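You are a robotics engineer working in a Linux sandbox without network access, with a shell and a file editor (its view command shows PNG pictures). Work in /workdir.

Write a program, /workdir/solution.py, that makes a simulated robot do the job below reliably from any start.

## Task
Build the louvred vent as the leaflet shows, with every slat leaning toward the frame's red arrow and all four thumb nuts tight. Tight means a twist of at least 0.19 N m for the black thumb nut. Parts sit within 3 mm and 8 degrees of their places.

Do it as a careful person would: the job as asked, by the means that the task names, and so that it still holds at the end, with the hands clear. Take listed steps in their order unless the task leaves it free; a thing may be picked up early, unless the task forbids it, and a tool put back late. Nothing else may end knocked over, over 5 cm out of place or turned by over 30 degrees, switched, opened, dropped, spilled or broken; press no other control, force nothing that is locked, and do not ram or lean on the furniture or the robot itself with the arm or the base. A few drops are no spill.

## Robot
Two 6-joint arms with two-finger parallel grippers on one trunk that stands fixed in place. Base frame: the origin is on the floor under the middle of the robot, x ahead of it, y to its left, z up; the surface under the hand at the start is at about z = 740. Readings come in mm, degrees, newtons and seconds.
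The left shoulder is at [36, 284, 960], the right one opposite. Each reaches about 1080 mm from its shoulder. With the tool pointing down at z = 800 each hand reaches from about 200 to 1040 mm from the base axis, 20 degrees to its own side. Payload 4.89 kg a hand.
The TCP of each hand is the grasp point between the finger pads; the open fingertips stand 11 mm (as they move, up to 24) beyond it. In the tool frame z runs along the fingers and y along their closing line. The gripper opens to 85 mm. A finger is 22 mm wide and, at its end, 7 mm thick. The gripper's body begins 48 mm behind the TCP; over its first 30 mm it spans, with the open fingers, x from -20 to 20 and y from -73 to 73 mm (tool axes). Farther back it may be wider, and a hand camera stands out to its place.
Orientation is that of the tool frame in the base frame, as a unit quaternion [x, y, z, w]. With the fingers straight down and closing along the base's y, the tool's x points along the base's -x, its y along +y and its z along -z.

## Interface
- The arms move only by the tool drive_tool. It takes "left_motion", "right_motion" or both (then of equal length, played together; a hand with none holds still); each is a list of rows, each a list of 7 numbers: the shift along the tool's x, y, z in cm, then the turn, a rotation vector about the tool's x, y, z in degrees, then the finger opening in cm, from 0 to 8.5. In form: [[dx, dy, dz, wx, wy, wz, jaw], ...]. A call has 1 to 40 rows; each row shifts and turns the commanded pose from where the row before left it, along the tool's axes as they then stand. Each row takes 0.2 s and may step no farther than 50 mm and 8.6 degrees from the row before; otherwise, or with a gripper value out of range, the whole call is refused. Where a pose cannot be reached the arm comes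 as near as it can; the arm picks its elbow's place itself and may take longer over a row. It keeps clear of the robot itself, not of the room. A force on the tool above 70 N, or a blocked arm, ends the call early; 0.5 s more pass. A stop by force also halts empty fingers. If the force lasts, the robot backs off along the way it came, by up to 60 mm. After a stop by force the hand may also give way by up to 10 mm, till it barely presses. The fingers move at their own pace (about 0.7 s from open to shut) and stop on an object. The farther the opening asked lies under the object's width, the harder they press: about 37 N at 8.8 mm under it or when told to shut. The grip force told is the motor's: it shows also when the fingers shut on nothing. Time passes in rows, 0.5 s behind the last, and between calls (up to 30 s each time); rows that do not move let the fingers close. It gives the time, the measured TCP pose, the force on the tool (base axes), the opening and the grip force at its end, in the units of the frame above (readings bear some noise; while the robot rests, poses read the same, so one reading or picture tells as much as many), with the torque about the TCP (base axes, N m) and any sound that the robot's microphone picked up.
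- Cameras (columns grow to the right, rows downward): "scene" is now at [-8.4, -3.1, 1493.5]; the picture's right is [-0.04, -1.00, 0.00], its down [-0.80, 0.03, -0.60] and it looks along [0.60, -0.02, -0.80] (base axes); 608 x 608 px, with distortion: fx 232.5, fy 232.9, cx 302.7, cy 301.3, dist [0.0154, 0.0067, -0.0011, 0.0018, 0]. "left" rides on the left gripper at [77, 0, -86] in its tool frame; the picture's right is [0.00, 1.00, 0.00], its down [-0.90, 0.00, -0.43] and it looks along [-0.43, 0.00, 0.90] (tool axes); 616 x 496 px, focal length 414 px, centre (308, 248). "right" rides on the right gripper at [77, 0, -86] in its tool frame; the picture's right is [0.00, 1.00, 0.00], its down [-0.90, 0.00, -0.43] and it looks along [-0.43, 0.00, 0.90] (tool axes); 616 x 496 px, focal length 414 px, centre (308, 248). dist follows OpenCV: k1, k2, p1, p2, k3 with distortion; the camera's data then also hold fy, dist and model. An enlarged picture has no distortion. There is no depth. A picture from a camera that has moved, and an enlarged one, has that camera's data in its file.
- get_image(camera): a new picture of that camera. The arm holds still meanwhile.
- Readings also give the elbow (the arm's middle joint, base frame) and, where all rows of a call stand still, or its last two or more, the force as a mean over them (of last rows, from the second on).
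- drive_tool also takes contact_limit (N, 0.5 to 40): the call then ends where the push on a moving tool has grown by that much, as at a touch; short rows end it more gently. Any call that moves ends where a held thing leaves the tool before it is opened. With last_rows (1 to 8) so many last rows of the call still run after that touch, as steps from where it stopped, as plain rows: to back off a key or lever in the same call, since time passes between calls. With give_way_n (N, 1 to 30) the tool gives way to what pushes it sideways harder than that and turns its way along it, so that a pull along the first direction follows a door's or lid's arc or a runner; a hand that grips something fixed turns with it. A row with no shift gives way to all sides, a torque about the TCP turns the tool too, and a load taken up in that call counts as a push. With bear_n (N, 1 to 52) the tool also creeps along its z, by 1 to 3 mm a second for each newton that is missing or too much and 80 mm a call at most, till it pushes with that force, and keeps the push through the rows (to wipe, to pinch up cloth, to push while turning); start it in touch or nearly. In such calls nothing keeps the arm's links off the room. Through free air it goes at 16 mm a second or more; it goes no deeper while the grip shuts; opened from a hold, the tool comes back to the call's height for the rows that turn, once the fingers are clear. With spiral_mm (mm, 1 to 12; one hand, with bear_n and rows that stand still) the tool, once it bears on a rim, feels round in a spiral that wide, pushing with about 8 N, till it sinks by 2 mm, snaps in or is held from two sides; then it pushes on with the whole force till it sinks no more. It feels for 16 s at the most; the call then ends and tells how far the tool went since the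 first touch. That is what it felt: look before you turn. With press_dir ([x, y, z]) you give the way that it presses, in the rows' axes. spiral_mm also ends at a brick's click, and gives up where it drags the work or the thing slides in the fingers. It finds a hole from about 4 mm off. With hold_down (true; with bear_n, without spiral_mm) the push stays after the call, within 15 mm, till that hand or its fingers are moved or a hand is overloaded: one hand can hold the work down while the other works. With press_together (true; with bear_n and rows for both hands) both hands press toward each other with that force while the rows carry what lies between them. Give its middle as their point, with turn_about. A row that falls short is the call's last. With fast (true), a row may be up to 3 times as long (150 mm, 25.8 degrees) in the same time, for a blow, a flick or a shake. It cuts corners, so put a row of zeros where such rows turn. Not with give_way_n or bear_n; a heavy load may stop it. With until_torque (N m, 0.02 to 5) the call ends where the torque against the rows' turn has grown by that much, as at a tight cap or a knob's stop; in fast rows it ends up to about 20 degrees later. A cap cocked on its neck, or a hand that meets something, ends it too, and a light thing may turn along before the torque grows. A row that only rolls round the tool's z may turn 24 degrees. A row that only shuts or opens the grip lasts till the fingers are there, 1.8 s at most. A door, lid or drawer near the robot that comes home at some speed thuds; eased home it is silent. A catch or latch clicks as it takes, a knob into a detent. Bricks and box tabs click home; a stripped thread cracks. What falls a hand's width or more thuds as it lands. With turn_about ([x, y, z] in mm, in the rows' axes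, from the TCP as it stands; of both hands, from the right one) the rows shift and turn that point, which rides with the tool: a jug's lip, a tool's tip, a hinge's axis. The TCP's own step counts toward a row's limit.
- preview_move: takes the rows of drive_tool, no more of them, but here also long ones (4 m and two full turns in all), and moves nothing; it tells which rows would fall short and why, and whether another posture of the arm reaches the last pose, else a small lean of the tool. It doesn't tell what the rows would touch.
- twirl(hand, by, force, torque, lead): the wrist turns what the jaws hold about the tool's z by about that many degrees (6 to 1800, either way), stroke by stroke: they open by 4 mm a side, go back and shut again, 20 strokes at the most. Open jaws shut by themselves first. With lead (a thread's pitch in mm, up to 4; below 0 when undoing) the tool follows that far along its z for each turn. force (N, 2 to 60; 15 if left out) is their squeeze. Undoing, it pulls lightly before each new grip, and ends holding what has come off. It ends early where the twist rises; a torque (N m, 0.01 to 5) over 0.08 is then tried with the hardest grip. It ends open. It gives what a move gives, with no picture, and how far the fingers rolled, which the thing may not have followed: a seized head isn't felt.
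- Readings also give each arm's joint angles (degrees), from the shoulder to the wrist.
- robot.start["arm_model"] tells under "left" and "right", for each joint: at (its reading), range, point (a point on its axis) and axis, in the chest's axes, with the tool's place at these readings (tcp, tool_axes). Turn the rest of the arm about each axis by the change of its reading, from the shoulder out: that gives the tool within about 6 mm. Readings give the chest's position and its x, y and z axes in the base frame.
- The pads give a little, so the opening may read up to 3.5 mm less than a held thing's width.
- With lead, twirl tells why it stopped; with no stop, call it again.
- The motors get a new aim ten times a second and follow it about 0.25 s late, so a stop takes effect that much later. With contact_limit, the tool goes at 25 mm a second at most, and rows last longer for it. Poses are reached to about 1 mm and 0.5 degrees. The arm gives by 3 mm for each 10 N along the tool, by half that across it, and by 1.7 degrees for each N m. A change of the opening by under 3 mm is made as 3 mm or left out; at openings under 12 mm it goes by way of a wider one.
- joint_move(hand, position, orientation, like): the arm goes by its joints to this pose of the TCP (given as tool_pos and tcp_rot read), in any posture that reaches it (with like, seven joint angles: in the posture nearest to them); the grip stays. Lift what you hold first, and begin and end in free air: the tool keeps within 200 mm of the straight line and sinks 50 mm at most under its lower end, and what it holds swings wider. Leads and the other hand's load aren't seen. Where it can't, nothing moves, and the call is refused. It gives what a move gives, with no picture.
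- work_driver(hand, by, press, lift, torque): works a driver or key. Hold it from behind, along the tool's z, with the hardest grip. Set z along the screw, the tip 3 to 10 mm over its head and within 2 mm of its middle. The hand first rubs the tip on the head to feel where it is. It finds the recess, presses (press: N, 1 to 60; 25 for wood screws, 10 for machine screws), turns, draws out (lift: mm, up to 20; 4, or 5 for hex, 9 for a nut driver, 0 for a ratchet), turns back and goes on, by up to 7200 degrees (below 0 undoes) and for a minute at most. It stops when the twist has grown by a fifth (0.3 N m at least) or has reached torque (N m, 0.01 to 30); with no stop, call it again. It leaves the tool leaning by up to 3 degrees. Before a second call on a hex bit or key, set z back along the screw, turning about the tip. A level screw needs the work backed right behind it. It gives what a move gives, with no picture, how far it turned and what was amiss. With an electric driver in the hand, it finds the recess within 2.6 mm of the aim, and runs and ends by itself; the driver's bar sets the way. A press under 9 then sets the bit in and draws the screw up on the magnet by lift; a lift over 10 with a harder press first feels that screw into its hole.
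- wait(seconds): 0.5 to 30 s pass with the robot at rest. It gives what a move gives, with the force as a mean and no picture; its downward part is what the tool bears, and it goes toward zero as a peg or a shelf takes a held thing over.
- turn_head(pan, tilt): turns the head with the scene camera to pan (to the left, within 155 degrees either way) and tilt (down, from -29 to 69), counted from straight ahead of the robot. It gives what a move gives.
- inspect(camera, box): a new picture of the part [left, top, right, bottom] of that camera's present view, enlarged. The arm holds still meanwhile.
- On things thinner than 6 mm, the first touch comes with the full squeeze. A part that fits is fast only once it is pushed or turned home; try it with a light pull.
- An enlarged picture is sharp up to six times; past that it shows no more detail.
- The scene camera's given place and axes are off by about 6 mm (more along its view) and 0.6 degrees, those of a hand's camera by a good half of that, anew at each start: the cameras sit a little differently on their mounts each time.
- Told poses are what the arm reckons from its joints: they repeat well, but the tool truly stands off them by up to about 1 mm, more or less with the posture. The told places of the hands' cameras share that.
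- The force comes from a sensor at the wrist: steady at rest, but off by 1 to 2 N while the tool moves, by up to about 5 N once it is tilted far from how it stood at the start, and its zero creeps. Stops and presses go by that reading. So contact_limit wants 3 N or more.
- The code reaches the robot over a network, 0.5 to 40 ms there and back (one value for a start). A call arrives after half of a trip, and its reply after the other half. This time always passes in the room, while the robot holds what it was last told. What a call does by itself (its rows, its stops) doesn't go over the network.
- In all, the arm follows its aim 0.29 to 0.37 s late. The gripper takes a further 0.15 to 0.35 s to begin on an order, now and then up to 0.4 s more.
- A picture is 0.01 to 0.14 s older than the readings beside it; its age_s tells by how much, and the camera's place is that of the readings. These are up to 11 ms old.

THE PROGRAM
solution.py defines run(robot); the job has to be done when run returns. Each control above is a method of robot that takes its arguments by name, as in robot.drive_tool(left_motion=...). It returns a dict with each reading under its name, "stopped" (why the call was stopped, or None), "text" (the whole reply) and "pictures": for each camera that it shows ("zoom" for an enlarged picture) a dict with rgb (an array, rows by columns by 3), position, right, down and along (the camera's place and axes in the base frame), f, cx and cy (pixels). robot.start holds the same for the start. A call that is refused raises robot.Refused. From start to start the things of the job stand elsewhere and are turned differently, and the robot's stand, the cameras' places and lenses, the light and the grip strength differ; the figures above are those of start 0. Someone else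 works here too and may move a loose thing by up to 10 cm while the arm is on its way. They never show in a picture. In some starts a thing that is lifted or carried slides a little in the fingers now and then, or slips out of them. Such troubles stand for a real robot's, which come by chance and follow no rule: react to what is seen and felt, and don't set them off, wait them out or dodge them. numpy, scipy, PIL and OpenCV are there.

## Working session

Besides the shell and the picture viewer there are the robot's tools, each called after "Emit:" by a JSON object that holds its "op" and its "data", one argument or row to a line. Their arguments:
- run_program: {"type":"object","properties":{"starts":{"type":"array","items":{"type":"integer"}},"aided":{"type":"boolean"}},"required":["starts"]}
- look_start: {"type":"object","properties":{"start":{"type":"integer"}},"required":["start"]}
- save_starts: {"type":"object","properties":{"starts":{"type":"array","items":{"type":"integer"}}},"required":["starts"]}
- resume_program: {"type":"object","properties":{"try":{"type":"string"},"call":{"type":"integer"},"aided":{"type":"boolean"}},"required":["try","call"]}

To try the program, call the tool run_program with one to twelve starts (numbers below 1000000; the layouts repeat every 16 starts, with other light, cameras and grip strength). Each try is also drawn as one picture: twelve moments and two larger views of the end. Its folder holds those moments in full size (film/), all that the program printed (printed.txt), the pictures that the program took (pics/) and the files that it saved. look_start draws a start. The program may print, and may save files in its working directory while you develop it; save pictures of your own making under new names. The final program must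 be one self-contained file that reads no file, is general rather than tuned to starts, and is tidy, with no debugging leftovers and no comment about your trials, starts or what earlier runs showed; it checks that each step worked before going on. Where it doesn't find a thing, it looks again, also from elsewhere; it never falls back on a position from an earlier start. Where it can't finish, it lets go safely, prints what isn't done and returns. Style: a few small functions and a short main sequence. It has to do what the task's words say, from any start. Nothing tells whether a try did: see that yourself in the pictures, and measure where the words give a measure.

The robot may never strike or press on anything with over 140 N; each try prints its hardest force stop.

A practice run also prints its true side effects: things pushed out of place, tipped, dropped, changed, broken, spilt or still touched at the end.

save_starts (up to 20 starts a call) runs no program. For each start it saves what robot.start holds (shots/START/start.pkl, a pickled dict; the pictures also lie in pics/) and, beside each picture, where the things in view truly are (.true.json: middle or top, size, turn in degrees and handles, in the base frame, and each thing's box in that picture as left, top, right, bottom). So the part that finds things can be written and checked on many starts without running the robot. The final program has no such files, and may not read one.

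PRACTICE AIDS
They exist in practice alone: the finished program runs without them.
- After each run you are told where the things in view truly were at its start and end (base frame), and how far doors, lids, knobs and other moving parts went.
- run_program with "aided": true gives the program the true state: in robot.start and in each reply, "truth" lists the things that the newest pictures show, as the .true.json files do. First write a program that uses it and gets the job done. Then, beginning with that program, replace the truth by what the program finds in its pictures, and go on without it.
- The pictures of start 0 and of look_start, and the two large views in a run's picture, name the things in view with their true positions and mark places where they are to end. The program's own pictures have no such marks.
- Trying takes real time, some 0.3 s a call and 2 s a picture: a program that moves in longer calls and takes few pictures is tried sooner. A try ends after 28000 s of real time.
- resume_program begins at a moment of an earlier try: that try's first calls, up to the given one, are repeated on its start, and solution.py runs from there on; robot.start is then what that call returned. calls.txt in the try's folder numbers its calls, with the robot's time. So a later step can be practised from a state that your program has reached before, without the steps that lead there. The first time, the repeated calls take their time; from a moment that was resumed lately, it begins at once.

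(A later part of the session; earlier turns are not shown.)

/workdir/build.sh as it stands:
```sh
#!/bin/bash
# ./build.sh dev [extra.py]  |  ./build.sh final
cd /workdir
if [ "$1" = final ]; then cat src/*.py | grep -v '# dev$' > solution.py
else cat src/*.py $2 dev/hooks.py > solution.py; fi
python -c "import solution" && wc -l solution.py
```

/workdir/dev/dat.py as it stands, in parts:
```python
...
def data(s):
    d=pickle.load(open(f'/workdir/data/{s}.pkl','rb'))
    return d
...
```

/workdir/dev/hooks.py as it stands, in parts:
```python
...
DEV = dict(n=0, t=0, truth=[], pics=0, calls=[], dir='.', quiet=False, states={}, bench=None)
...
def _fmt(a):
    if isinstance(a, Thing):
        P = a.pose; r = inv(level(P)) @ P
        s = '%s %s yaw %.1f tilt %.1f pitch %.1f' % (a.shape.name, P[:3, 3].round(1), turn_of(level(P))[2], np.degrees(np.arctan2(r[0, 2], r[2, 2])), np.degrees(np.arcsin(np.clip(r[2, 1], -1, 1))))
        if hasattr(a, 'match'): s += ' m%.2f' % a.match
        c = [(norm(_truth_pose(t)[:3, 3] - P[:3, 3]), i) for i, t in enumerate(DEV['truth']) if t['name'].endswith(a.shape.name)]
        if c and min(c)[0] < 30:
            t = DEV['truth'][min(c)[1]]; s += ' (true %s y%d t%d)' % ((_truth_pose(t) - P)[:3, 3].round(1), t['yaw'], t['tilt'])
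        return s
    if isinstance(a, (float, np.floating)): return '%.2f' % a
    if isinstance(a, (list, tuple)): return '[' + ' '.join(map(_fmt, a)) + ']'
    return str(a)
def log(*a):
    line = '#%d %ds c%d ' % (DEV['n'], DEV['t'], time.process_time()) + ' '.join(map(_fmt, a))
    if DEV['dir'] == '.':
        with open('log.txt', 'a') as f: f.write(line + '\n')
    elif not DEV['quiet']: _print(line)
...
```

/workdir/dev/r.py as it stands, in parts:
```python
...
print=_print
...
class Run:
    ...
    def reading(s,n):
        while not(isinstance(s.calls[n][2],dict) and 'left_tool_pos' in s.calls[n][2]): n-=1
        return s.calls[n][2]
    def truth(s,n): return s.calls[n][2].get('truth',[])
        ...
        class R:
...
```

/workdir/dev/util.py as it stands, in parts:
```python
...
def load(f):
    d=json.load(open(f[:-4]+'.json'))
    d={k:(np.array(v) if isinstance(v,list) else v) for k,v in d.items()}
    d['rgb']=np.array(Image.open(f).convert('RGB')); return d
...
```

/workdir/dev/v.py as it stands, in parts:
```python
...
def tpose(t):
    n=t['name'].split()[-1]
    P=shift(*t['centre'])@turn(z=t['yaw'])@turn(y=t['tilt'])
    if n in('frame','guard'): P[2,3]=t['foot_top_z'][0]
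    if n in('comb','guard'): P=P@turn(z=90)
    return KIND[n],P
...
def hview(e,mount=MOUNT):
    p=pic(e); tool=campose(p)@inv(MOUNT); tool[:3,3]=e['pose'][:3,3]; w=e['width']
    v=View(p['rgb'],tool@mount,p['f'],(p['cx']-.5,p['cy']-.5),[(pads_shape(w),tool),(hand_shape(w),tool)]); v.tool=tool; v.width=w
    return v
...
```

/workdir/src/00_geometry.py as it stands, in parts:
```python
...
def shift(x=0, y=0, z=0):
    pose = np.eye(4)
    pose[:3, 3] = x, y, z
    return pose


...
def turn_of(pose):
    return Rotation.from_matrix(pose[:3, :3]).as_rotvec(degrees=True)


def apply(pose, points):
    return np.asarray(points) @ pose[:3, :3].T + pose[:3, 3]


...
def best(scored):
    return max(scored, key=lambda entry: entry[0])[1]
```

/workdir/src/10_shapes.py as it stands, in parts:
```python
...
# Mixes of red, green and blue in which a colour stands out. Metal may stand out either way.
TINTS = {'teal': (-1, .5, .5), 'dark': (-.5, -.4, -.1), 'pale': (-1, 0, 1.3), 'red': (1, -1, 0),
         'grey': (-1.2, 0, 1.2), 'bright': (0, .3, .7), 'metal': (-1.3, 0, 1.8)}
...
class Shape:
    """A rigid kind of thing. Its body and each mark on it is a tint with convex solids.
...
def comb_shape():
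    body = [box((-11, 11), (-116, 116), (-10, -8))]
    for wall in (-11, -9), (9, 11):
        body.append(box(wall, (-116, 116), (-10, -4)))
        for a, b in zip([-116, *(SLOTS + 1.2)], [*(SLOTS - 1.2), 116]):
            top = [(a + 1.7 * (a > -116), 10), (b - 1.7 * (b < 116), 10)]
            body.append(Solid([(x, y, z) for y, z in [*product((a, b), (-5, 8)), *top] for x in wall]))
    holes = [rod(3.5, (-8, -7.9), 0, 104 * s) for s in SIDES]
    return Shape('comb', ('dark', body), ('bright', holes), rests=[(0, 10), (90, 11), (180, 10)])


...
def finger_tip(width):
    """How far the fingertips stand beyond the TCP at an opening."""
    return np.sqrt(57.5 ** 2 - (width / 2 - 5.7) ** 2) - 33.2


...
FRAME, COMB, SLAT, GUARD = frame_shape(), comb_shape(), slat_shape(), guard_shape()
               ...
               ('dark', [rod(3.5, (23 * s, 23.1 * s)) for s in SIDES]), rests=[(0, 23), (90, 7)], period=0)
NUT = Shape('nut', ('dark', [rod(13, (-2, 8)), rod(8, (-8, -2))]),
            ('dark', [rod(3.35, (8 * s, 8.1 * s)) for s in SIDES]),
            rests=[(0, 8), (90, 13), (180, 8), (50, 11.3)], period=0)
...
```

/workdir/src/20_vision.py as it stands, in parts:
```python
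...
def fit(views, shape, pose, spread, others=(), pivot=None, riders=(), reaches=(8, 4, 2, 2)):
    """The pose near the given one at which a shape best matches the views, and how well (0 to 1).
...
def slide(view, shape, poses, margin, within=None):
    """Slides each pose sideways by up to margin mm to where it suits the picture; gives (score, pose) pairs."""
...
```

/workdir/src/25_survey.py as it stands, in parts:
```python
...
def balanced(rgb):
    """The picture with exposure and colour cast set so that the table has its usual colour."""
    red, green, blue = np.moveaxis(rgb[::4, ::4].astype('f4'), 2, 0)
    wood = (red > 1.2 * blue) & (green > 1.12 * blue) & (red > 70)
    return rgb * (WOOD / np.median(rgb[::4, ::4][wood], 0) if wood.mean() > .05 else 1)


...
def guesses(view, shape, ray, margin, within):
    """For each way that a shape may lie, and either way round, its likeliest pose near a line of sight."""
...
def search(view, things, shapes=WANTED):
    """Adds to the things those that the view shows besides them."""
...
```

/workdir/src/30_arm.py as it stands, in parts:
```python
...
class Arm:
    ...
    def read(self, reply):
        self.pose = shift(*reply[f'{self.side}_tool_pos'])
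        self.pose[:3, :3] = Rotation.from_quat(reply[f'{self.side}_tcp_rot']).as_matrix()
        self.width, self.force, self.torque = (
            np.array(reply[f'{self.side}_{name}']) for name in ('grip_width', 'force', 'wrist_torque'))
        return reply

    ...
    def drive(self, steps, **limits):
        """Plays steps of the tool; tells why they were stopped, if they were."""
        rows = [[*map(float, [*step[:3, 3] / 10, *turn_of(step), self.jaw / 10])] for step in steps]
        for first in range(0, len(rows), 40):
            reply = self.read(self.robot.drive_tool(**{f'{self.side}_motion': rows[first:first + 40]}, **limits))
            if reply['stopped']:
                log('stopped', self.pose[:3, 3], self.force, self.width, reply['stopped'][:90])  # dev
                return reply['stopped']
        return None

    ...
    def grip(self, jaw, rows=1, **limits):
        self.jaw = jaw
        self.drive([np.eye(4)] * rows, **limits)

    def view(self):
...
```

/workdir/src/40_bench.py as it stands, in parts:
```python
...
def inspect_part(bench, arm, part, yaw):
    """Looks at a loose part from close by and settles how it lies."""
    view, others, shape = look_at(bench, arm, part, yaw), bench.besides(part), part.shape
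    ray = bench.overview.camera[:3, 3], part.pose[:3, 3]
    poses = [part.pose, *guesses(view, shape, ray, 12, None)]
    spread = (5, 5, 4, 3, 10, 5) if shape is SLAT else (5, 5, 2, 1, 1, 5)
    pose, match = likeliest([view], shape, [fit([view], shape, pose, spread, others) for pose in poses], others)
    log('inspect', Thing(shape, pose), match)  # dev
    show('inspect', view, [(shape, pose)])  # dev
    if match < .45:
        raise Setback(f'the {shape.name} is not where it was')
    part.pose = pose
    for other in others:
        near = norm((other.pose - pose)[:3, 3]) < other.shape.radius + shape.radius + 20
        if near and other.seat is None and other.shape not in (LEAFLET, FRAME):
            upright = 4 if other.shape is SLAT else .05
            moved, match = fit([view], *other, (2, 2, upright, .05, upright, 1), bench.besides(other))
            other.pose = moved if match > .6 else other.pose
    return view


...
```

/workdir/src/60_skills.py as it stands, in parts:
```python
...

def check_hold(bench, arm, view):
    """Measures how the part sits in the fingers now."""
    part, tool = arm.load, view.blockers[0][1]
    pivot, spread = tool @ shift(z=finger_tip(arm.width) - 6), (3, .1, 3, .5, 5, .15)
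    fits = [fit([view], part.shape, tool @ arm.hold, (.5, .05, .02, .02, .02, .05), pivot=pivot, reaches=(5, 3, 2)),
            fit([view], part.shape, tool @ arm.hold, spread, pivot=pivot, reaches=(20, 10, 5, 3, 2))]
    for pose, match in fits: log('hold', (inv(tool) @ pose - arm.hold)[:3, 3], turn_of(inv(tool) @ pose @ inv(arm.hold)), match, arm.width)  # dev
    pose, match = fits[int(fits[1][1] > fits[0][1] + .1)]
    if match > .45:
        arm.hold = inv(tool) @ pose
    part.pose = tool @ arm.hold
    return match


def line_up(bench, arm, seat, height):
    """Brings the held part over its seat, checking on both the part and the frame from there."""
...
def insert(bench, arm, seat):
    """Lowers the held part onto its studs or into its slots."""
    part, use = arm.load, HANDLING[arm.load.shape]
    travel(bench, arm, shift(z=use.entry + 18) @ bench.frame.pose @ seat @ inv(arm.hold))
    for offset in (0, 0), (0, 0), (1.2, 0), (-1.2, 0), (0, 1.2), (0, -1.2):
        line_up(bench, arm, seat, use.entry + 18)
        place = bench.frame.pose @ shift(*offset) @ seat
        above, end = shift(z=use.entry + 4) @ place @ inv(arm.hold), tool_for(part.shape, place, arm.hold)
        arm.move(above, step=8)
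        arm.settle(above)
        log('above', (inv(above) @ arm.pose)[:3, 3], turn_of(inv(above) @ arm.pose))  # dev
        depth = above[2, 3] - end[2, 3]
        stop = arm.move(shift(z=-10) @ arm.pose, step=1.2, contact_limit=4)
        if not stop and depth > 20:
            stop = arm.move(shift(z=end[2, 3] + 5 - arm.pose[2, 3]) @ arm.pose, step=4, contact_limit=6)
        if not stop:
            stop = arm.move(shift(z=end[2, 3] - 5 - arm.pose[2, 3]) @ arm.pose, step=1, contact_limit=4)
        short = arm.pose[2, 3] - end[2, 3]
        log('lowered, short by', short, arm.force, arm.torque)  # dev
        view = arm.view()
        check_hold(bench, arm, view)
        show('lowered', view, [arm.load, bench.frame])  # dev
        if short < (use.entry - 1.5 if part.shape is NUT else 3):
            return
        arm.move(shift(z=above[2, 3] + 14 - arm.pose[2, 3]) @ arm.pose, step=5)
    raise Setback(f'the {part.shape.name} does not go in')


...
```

View /workdir/tmp/a.png

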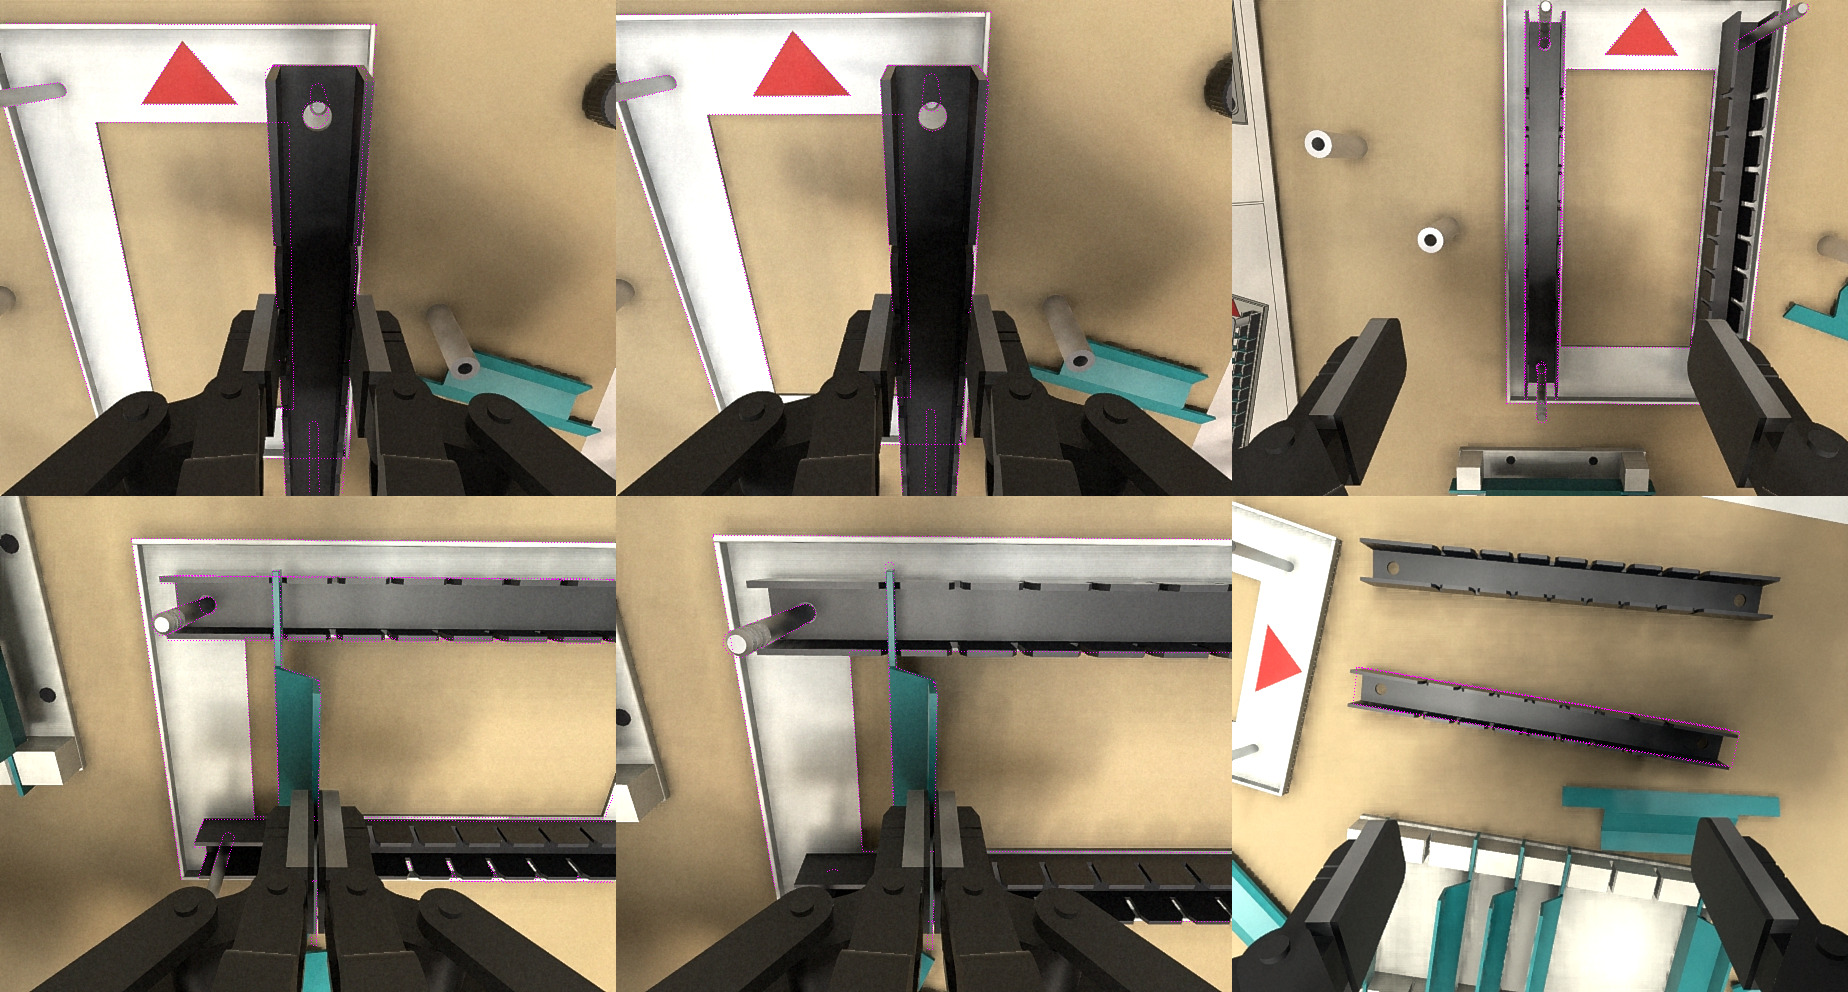

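```bash
cd /workdir && cat > dev/t14.py <<'E'
from r import *
r=Run(sys.argv[1]); a,b=int(sys.argv[2]),int(sys.argv[3])
for n in range(a,b):
    name,k,rep=r.calls[n]
    if name=='get_image' and k['camera']!='scene':
        side=k['camera']; p=np.array(r.reading(n)[side+'_tool_pos'])
        t=min(r.truth(n),key=lambda t:norm(t['centre']-p)); print(n,'PIC',t['name'],t['centre'],(t['centre']-p).round(1),t['yaw'],t['tilt'],t.get('foot_top_z'))
    elif name in('drive_tool','twirl'):
        side='left' if 'left_motion' in k or k.get('hand')=='left' else 'right'
        print(n,np.sum(k[side+'_motion'],0)[:3]*10 if name!='twirl' else '',{x:y for x,y in k.items() if 'motion' not in x},rep[side+'_tool_pos'],rep[side+'_force'],rep[side+'_wrist_torque'],rep[side+'_grip_width'],rep[side+'_grasp_force'],(rep['stopped'] or '')[:40],rep.get('sound',''))
E
python dev/t14.py 014_start1 103 128; python dev/t14.py 014_start1 41 64; python - <<'E'
import pickle
c=pickle.load(open('/workdir/runs/014_start1/calls.pkl','rb')); print(c[118][2]['text']); print(c[119][2]['truth'][:3])
E
```

```text
103 PIC louvre slat [775.0, 297.0, 769.0] [  -0.4   -7.9 -109.4] 90.0 3 [748.0, 789.0]
104 [0. 0. 0.] {} [775.3, 304.8, 878.4] [0.3, -0.3, 0.5] [0.04, 0.06, -0.02] 14.4 0.0  
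105 [-0.12  1.69 53.66] {'contact_limit': 8} [775.5, 305.4, 824.7] [-0.5, -0.6, 0.5] [0.14, -0.06, 0.01] 14.4 0.0  
106 [-0.09  1.27 21.96] {'contact_limit': 6} [774.9, 304.6, 802.9] [-0.1, -0.7, 1.2] [0.12, -0.01, -0.01] 14.4 0.0  
107 [0. 0. 0.] {} [774.9, 304.8, 802.8] [-0.1, -0.2, 1.1] [0.14, -0.02, -0.05] 2.0 31.8  
108 [  0.06  -1.68 -29.95] {} [774.9, 304.7, 833.2] [0.3, -0.2, -0.3] [0.04, 0.02, 0.0] 2.0 32.2  
109 [-203.09  -48.91    8.55] {} [724.3, -18.0, 835.7] [0.1, -0.7, -0.1] [0.12, 0.03, 0.02] 2.0 32.1  
110 PIC louvre slat [724.0, -13.0, 801.0] [ -0.3   5.  -34.7] -90.0 1 [781.0, 821.0]
111 [-0.45  1.26  4.39] {} [724.0, -18.9, 831.7] [-0.1, -0.4, -0.2] [0.06, 0.01, 0.01] 2.0 31.5  
112 PIC louvre slat [725.0, -14.0, 797.0] [  1.    4.9 -34.7] -90.0 2 [775.0, 819.0]
113 [-0.26  0.29  0.39] {} [723.9, -19.2, 830.9] [-0.4, -0.2, 0.5] [0.04, -0.04, -0.01] 2.0 31.9  
114 [-0.59 -0.11 13.58] {} [724.0, -19.1, 817.1] [0.4, -0.3, 0.1] [0.05, 0.07, 0.02] 2.0 31.3  
115 [0. 0. 0.] {} [724.0, -19.2, 817.6] [0.6, -0.3, 0.3] [0.05, 0.11, 0.0] 2.0 31.9  
116 [0. 0. 0.] {} [723.9, -19.2, 817.4] [0.5, -0.8, 0.1] [0.13, 0.07, -0.01] 2.0 31.9  
117 [-0.34 -0.08  9.99] {'contact_limit': 4} [723.8, -18.9, 807.8] [0.2, 0.5, 1.4] [0.24, 0.02, 0.0] 2.0 31.3  
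118 [-0.43 -0.14 13.49] {'contact_limit': 4} [724.4, -19.0, 804.3] [0.3, 0.4, 2.0] [0.2, 0.18, -0.02] 2.0 32.0 stopped in row 8 (left hand): the force  
119 PIC louvre slat [725.0, -14.0, 770.0] [  0.6   5.  -34.3] -90.0 2 [748.0, 792.0]
120 [  0.81   0.27 -26.99] {} [724.0, -19.7, 830.8] [-0.2, -0.6, -0.3] [0.11, -0.01, -0.01] 2.0 31.5  
121 PIC louvre slat [725.0, -14.0, 796.0] [  1.    5.7 -34.8] -90.0 2 [774.0, 818.0]
122 [-0.93 -0.27  1.5 ] {} [723.0, -18.5, 829.7] [-0.2, -1.0, 0.2] [0.2, -0.01, -0.01] 2.0 31.3  
123 [-0.47  0.77 14.43] {} [722.8, -19.8, 814.9] [-0.2, 1.3, 1.0] [0.19, 0.06, -0.08] 2.0 31.6  
124 [0. 0. 0.] {} [722.8, -19.6, 814.9] [0.1, 1.2, 1.2] [0.16, 0.07, -0.08] 2.0 32.1  
125 [-0.4  -0.1   9.99] {'contact_limit': 4} [724.1, -19.5, 805.9] [0.0, 2.3, 1.5] [0.25, 0.03, -0.01] 2.0 31.3  
126 [-0.54 -0.11 13.62] {'contact_limit': 4} [724.0, -19.8, 804.5] [0.2, 0.8, 2.5] [0.2, 0.17, 0.0] 2.0 31.7 stopped in row 5 (left hand): the force  
127 PIC louvre slat [725.0, -14.0, 770.0] [  1.    5.8 -34.5] -90.0 2 [748.0, 793.0]
41 [ 0.09 -0.03 22.  ] {'contact_limit': 6} [641.3, 298.3, 770.9] [0.0, 0.0, 0.6] [0.01, 0.01, 0.02] 34.3 0.1  
42 [0. 0. 0.] {} [641.4, 298.5, 769.9] [0.5, -0.1, 0.5] [0.01, 0.06, 0.04] 21.8 37.7  
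43 [ -0.13   0.04 -30.  ] {} [640.9, 298.6, 800.4] [0.0, -0.4, -1.7] [0.18, 0.02, -0.02] 21.8 38.0  
44 [ -40.62 -261.54  -52.11] {} [668.0, -121.2, 853.0] [0.1, 0.0, -0.4] [0.01, 0.08, 0.0] 21.8 37.5  
45 PIC slotted comb [668.0, -80.0, 827.0] [  0.   41.2 -26. ] 90.0 7 [802.0, 851.0]
46 [ 0.57  1.4  -1.02] {} [667.1, -121.3, 854.2] [0.4, -0.7, -1.0] [0.03, 0.03, -0.01] 21.8 37.5  
47 [ 1.05  0.51 14.15] {} [665.6, -121.6, 839.7] [-0.4, 0.8, -0.9] [0.15, -0.05, -0.01] 21.8 37.7  
48 [-0. -1.  0.] {} [666.6, -121.7, 839.6] [-1.1, 2.7, -0.8] [0.16, -0.01, 0.11] 21.8 37.8  
49 [0. 0. 0.] {} [666.4, -122.2, 839.8] [-1.8, 2.4, -1.6] [0.01, -0.02, 0.18] 21.8 38.1  
50 [0. 0. 0.] {} [666.2, -122.2, 839.5] [-1.7, -0.2, -0.2] [0.12, 0.11, 0.25] 21.8 38.3  
51 [0.42 0.08 9.99] {'contact_limit': 4} [666.7, -121.8, 831.2] [-0.2, 0.1, 0.8] [0.19, 0.05, 0.03] 21.8 38.2 stopped in row 9 (left hand): the force  
52 PIC slotted comb [667.0, -80.0, 807.0] [  0.3  41.8 -24.2] 90.0 4 [789.0, 825.0]
53 [ -1.03  -0.19 -22.79] {} [667.1, -122.0, 853.4] [0.3, -0.3, -1.8] [-0.02, 0.08, -0.02] 21.8 37.5  
54 PIC slotted comb [668.0, -80.0, 829.0] [  0.9  42.  -24.4] 90.0 4 [810.0, 848.0]
55 [ 2.07 -0.01  0.41] {} [666.9, -123.7, 853.6] [-0.2, 0.2, -1.0] [-0.13, 0.01, 0.0] 21.8 38.3  
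56 [ 2.08 -0.23 14.55] {} [666.8, -123.9, 837.9] [-0.1, -0.5, -0.5] [0.0, 0.0, 0.0] 21.8 38.3  
57 [-0.12  0.   -0.99] {} [667.1, -123.9, 839.8] [0.3, -0.6, -0.6] [-0.01, 0.06, 0.0] 21.8 37.9  
58 [ 0.12 -0.    0.99] {} [666.9, -124.1, 837.9] [0.4, -0.9, -0.9] [0.04, 0.06, -0.02] 21.8 37.9  
59 [-0.12  0.   -0.99] {} [667.1, -123.8, 839.5] [0.7, -0.5, -1.1] [-0.02, 0.1, -0.02] 21.8 37.9  
60 [ 1.23 -0.01  9.92] {'contact_limit': 4} [667.5, -124.2, 829.7] [0.4, -0.3, -0.6] [-0.03, 0.1, 0.0] 21.8 37.8  
61 [ 6.24 -0.08 50.41] {'contact_limit': 6} [667.3, -123.9, 778.3] [-0.1, -0.6, -0.4] [-0.01, 0.03, 0.0] 21.8 37.5  
62 [ 1.15 -0.01  9.32] {'contact_limit': 4} [667.6, -124.1, 773.2] [0.0, -0.5, -0.3] [-0.05, 0.01, 0.0] 21.8 37.9 stopped in row 9 (left hand): the force  
63 PIC slotted comb [668.0, -81.0, 752.0] [  0.4  43.1 -21.2] 90.0 0 [742.0, 762.0]
time_s: 194.8
left_tool_pos: [724.4, -19.0, 804.3]
left_tcp_rot: [1.0, 0.003, 0.015, 0.005]
left_force: [0.3, 0.4, 2.0]
left_wrist_torque: [0.2, 0.18, -0.02]
left_grip_width: 2.0
left_grasp_force: 32.0
left_joint angles: [23.8, 51.2, 0.0, 66.7, 119.7, 90.1, -155.9]
left_elbow: [360.1, 280.1, 1226.1]
right_tool_pos: [479.6, -578.8, 1061.4]
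right_tcp_rot: [0.003, 1.0, -0.002, 0.001]
right_force: [0.1, -0.2, -0.3]
right_wrist_torque: [0.03, 0.02, 0.0]
right_grip_width: 85.0
right_grasp_force: 0.1
right_joint angles: [-38.1, -7.7, 0.0, 109.2, 101.7, 90.1, -37.7]
right_elbow: [20.0, -379.9, 1381.1]
left joints allow a turn about the tool's z of: [20.0, -330.0]
chest position: [-0.0, -0.1, 959.9]
chest axes: [[1.0, 0.0, 0.0], [0.0, 1.0, 0.0], [0.0, 0.0, 1.0]]
head pan, tilt: [0.1, 48.0]
stopped in row 8 (left hand): the force on the tool changed by as much as was asked; the commanded pose now lies on the row's line, as far along as the tool got
[{'name': 'vent frame', 'centre': [725.0, -80.0, 771.0], 'size': [260.0, 164.0, 63.0], 'yaw': -90.0, 'tilt': 0, 'foot_top_z': [740.0, 803.0]}, {'name': 'slotted comb', 'centre': [783.0, -80.0, 752.0], 'size': [232.0, 22.0, 20.0], 'yaw': -90.0, 'tilt': 0, 'foot_top_z': [742.0, 762.0]}, {'name': 'slotted comb', 'centre': [668.0, -81.0, 752.0], 'size': [232.0, 22.0, 20.0], 'yaw': 90.0, 'tilt': 0, 'foot_top_z': [742.0, 762.0]}]
```

```bash
cd /workdir && cat dev/t6.py | head -30; cat > dev/t15.py <<'E'
from r import *
M=pickle.load(open('tmp/mounts.pkl','rb'))
items=[]
for s in STARTS:
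    d=data(s)
    for e in d['log']:
        if e['tag'] in('far','near') and e['thing']['name'].split()[-1] in sys.argv[1:]: items.append((s,e))
for tint in (-.5,-.4,-.1),(-.8,-.3,.35),(-1,-.3,.6),(-1.2,-.3,.9):
    TINTS['dark']=tint; R={}
    for s,e in items:
        v=hview(e,M[s,e['side']]); v.rgb=balanced(v.rgb).astype('f4'); k,P=tpose(e['thing'])
        Q,m=fit([v],k,P,(5,5,2,1,1,5))
        R.setdefault((k.name,e['tag']),[]).append([m,norm((Q-P)[:2,3]),(Q-P)[2,3]])
    for k,a in R.items(): a=np.array(a); print(tint,k,len(a),'match mean %.2f min %.2f'%(a[:,0].mean(),a[:,0].min()),'xy %.2f'%a[:,1].mean(),'z %.2f +- %.2f'%(a[:,2].mean(),a[:,2].std()))
E
python dev/t15.py comb nut
```

```text
from v import *
from t5 import calib
acc=[0,0,0];n=0
xs=np.arange(-20,20,.07); zs=np.arange(-45,8,.07)
for s in STARTS:
    d=data(s); F=tpose([t for t in d['things'] if 'frame' in t['name']][0])[1]
    for side in ('left','right'):
        es=[e for e in d['log'] if e['tag']=='cal' and e['side']==side]
        x,q,views=calib(es,F,'mix',free=2)
        if abs(x[16]-.4)>.25: continue
        for k,v in enumerate(views):
          for sg in SIDES:
            X,Z=np.meshgrid(xs,zs); P=np.stack([X,0*X+sg*v.width/2+x[14+3*k],Z+finger_tip(v.width)],-1)
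            im=cv2.remap(v.rgb,v.pixels(apply(inv(v.camera)@v.tool,P)).astype('f4'),None,cv2.INTER_LINEAR); acc[k]=acc[k]+im
        n+=2
ims=[]
for k in (0,2):
    im=(255*(acc[k]/n/255)**.6).astype('u1')
    for gx in (-11,0,11): im[::4,int((gx+20)/.07)]=(255,0,0)
    for gz in (0,-5,-10,-37.5): im[int((gz+45)/.07),::4]=(255,0,0)
    ims.append(Image.fromarray(im))
mont(ims,'tmp/a.png',2); print(n)
(-0.5, -0.4, -0.1) ('comb', 'far') 24 match mean 0.81 min 0.71 xy 0.54 z -1.00 +- 0.32
(-0.5, -0.4, -0.1) ('comb', 'near') 24 match mean 0.69 min 0.56 xy 0.80 z -0.03 +- 0.39
(-0.8, -0.3, 0.35) ('comb', 'far') 24 match mean 0.82 min 0.72 xy 0.54 z -1.04 +- 0.35
(-0.8, -0.3, 0.35) ('comb', 'near') 24 match mean 0.74 min 0.62 xy 0.84 z 0.03 +- 0.38
(-1, -0.3, 0.6) ('comb', 'far') 24 match mean 0.83 min 0.74 xy 0.53 z -1.06 +- 0.37
(-1, -0.3, 0.6) ('comb', 'near') 24 match mean 0.78 min 0.64 xy 0.85 z 0.10 +- 0.39
(-1.2, -0.3, 0.9) ('comb', 'far') 24 match mean 0.84 min 0.75 xy 0.53 z -1.08 +- 0.38
(-1.2, -0.3, 0.9) ('comb', 'near') 24 match mean 0.81 min 0.66 xy 0.86 z 0.17 +- 0.39
```

```bash
cd /workdir && cat > dev/ed.py <<'E'
def sub(f,a,b):
    import glob
    f=glob.glob(f'/workdir/src/{f}*')[0] if not '/' in str(f) else f
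    s=open(f).read(); assert s.count(a)==1,(f,a,s.count(a)); open(f,'w').write(s.replace(a,b))
def func(f,name,text):
    """replace a top-level function"""
    import glob,re
    f=glob.glob(f'/workdir/src/{f}*')[0]; s=open(f).read()
    m=re.search(r'^def '+name+r'\(.*?(?=\n\n\n|\n*\Z)',s,re.S|re.M); assert m,name
    open(f,'w').write(s[:m.start()]+text.strip('\n')+s[m.end():] if text.strip() else s[:m.start()-3]+s[m.end():])
E
cd dev && python - <<'E'
from ed import *
sub(10,"'dark': (-.5, -.4, -.1),","'dark': (-.5, -.4, -.1), 'black': (-1.1, -.3, .75),")
sub(10,"Shape('comb', ('dark', body)","Shape('comb', ('black', body)")
sub(10,"Shape('nut', ('dark',","Shape('nut', ('black',")
sub(40,"poses = [part.pose, *guesses(view, shape, ray, 12, None)]","poses = [best(slide(view, shape, [part.pose], 15))]\n    if shape in (SLAT, NUT):\n        poses += guesses(view, shape, ray, 12, None)")
sub(40,"spread = (5, 5, 4, 3, 10, 5) if shape is SLAT else (5, 5, 2, 1, 1, 5)","spread = (5, 5, 4, 3, 10, 5) if shape is SLAT else (5, 5, .05, .05, .05, 5)")
func(60,'check_hold','''
def check_hold(bench, arm, view):
    """Measures how the part sits in the fingers now."""
    part, tool = arm.load, view.blockers[0][1]
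    pivot = tool @ shift(z=finger_tip(arm.width) - 6)
    fits = [fit([view], part.shape, tool @ arm.hold, (1, .5, .03, 1, .03, .5), pivot=pivot, reaches=(8, 4, 2, 2)),
            fit([view], part.shape, tool @ arm.hold, (3, .5, .3, 1, 2, .5), pivot=pivot, reaches=(20, 10, 5, 3, 2)),
            fit([view], part.shape, tool @ arm.hold, (3, .5, 3, 1, 5, .5), pivot=pivot, reaches=(20, 10, 5, 3, 2))]
    log('hold', *[(offset(pivot, tool @ arm.hold, pose), match) for pose, match in fits], true_offset(pivot, part.shape, tool @ arm.hold))  # dev
    pose, match = best([(match - .07 * rank, (pose, match)) for rank, (pose, match) in enumerate(fits)])
    if match > .45:
        arm.hold = inv(tool) @ pose
    part.pose = tool @ arm.hold
    return match
''')
sub(60,"""step=1, contact_limit=4)
""","""step=1, contact_limit=4)
        if arm.pose[2, 3] - end[2, 3] < use.entry - 4:
            arm.grip(0, rows=5, bear_n=10)
""")
sub(60,"if short < (use.entry - 1.5 if part.shape is NUT else 3):","if short < (use.entry - .5 if part.shape is NUT else 5):")
s=open('hooks.py').read()
s=s.replace("def log(*a):","""def offset(pivot, a, b):
    d = inv(pivot) @ b @ inv(a) @ pivot
    return ' '.join('%.1f' % x for x in [*d[:3, 3], *turn_of(d)])
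def true_offset(pivot, shape, pose):
    c = [t for t in DEV['truth'] if t['name'].endswith(shape.name) and norm(t['centre'] - pose[:3, 3]) < 30]
    if not c: return ''
    t = min(c, key=lambda t: norm(t['centre'] - pose[:3, 3])); centre = apply(pose, (0, 0, 11 * (shape is GUARD)))
    return 'TRUE %s tilt %d height %d' % (((t['centre'] - centre) @ pivot[:3, :3]).round(1), t['tilt'], t['foot_top_z'][1] - t['foot_top_z'][0])
def log(*a):""")
s=s.replace("if isinstance(a, (float","if isinstance(a, str): return a.split('hand): ')[-1]\n    if isinstance(a, (float")
open('hooks.py','w').write(s)
sub(30,"reply['stopped'][:90]","reply['stopped'][:60]")
E
cd .. && ./build.sh dev
```

```text
1238 solution.py
```

Emit:
{"op": "run_program", "data": {
  "starts": [1,4],
  "aided": true
}}

```text
start 1: the program ran to its end; ended at 1575 s after 475 calls; force stops 0; side effects: none; picture: runs/015_start1/film.png
truly, at the start (base frame, mm): vent frame middle [725.0, -80.0, 771.0], turned -90.0 degrees; slotted comb middle [582.0, 168.0, 750.0], turned -89.0 degrees; slotted comb middle [640.0, 257.0, 750.0], turned -92.0 degrees; louvre slat middle [730.0, 431.0, 744.0], turned 23.0 degrees; louvre slat middle [775.0, 297.0, 769.0], turned 90.0 degrees; louvre slat middle [909.0, 334.0, 744.0], turned 165.0 degrees; louvre slat middle [775.0, 223.0, 769.0], turned -90.0 degrees; louvre slat middle [775.0, 193.0, 769.0], turned -90.0 degrees; louvre slat middle [544.0, -9.0, 744.0], turned -109.0 degrees; louvre slat middle [775.0, 133.0, 769.0], turned -90.0 degrees; louvre slat middle [775.0, 103.0, 769.0], turned -90.0 degrees; spacer sleeve middle [901.0, -124.0, 763.0], turned -18.0 degrees; spacer sleeve middle [845.0, -73.0, 763.0], turned 29.0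 degrees; spacer sleeve middle [558.0, -556.0, 763.0], turned 111.0 degrees; spacer sleeve middle [595.0, -63.0, 763.0], turned -132.0 degrees; finger guard middle [880.0, -445.0, 751.0], turned 161.0 degrees
truly, at the end (base frame, mm): vent frame middle [724.0, -79.0, 771.0], turned -90.0 degrees; slotted comb middle [783.0, -80.0, 752.0], turned -90.0 degrees; slotted comb middle [666.0, -80.0, 752.0], turned 90.0 degrees; louvre slat middle [722.0, -139.0, 768.0], turned -90.0 degrees; louvre slat middle [724.0, -13.0, 768.0], turned -90.0 degrees; louvre slat middle [724.0, -118.0, 768.0], turned -90.0 degrees; louvre slat middle [724.0, -97.0, 768.0], turned -90.0 degrees; louvre slat middle [723.0, -76.0, 768.0], turned -90.0 degrees; louvre slat middle [724.0, -160.0, 768.0], turned -90.0 degrees; louvre slat middle [725.0, -55.0, 768.0], turned -90.0 degrees; louvre slat middle [724.0, -34.0, 768.0], turned -90.0 degrees; spacer sleeve middle [666.0, -183.0, 767.0], turned -65.0 degrees; spacer sleeve middle [666.0, 25.0, 767.0], turned 21.0 degrees; finger guard middle [724.0, -79.0, 801.0], turned 90.0 degrees; black thumb nut middle [666.0, 25.0, 800.0], turned 27.0 degrees; black thumb nut middle [782.0, -183.0, 800.0], turned -43.0 degrees

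start 4: the program ran to its end; ended at 409 s after 261 calls; force stops 0; side effects: vent blade is still touched; picture: runs/015_start4/film.png
truly, at the start (base frame, mm): vent frame middle [601.0, -26.0, 771.0], turned 81.0 degrees; slotted comb middle [541.0, 250.0, 750.0], turned 95.0 degrees; slotted comb middle [622.0, 249.0, 750.0], turned -90.0 degrees; louvre slat middle [775.0, 377.0, 769.0], turned 90.0 degrees; louvre slat middle [788.0, 466.0, 744.0], turned -148.0 degrees; louvre slat middle [678.0, 343.0, 744.0], turned 7.0 degrees; louvre slat middle [775.0, 273.0, 769.0], turned -90.0 degrees; louvre slat middle [775.0, 243.0, 769.0], turned -90.0 degrees; louvre slat middle [775.0, 213.0, 769.0], turned -90.0 degrees; louvre slat middle [793.0, 67.0, 744.0], turned 135.0 degrees; louvre slat middle [775.0, 153.0, 769.0], turned -90.0 degrees; spacer sleeve middle [525.0, -216.0, 763.0], turned 16.0 degrees; spacer sleeve middle [516.0, -308.0, 763.0], turned 22.0 degrees; spacer sleeve middle [681.0, -342.0, 763.0], turned 71.0 degrees; spacer sleeve middle [826.0, -102.0, 763.0], turned 15.0 degrees; finger guard middle [787.0, -325.0, 751.0], turned -92.0 degrees
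truly, at the end (base frame, mm): vent frame middle [601.0, -26.0, 771.0], turned 81.0 degrees; slotted comb middle [658.0, -35.0, 752.0], turned -99.0 degrees; slotted comb middle [544.0, -17.0, 752.0], turned 81.0 degrees; louvre slat middle [598.0, -51.0, 768.0], turned 81.0 degrees; louvre slat middle [678.0, 343.0, 744.0], turned 7.0 degrees; louvre slat middle [775.0, 273.0, 769.0], turned -90.0 degrees; louvre slat middle [600.0, -30.0, 789.0], turned 81.0 degrees; louvre slat middle [594.0, -71.0, 768.0], turned 81.0 degrees; louvre slat middle [591.0, -92.0, 768.0], turned 81.0 degrees; spacer sleeve middle [525.0, -216.0, 763.0], turned 16.0 degrees; spacer sleeve middle [516.0, -308.0, 763.0], turned 22.0 degrees; spacer sleeve middle [681.0, -342.0, 763.0], turned 71.0 degrees; spacer sleeve middle [826.0, -102.0, 763.0], turned 15.0 degrees; finger guard middle [787.0, -325.0, 751.0], turned -92.0 degrees; black thumb nut middle [532.0, -470.0, 748.0], turned 18.0 degrees; black thumb nut middle [575.0, -520.0, 748.0], turned -129.0 degrees
#261 the slat does not go in
```

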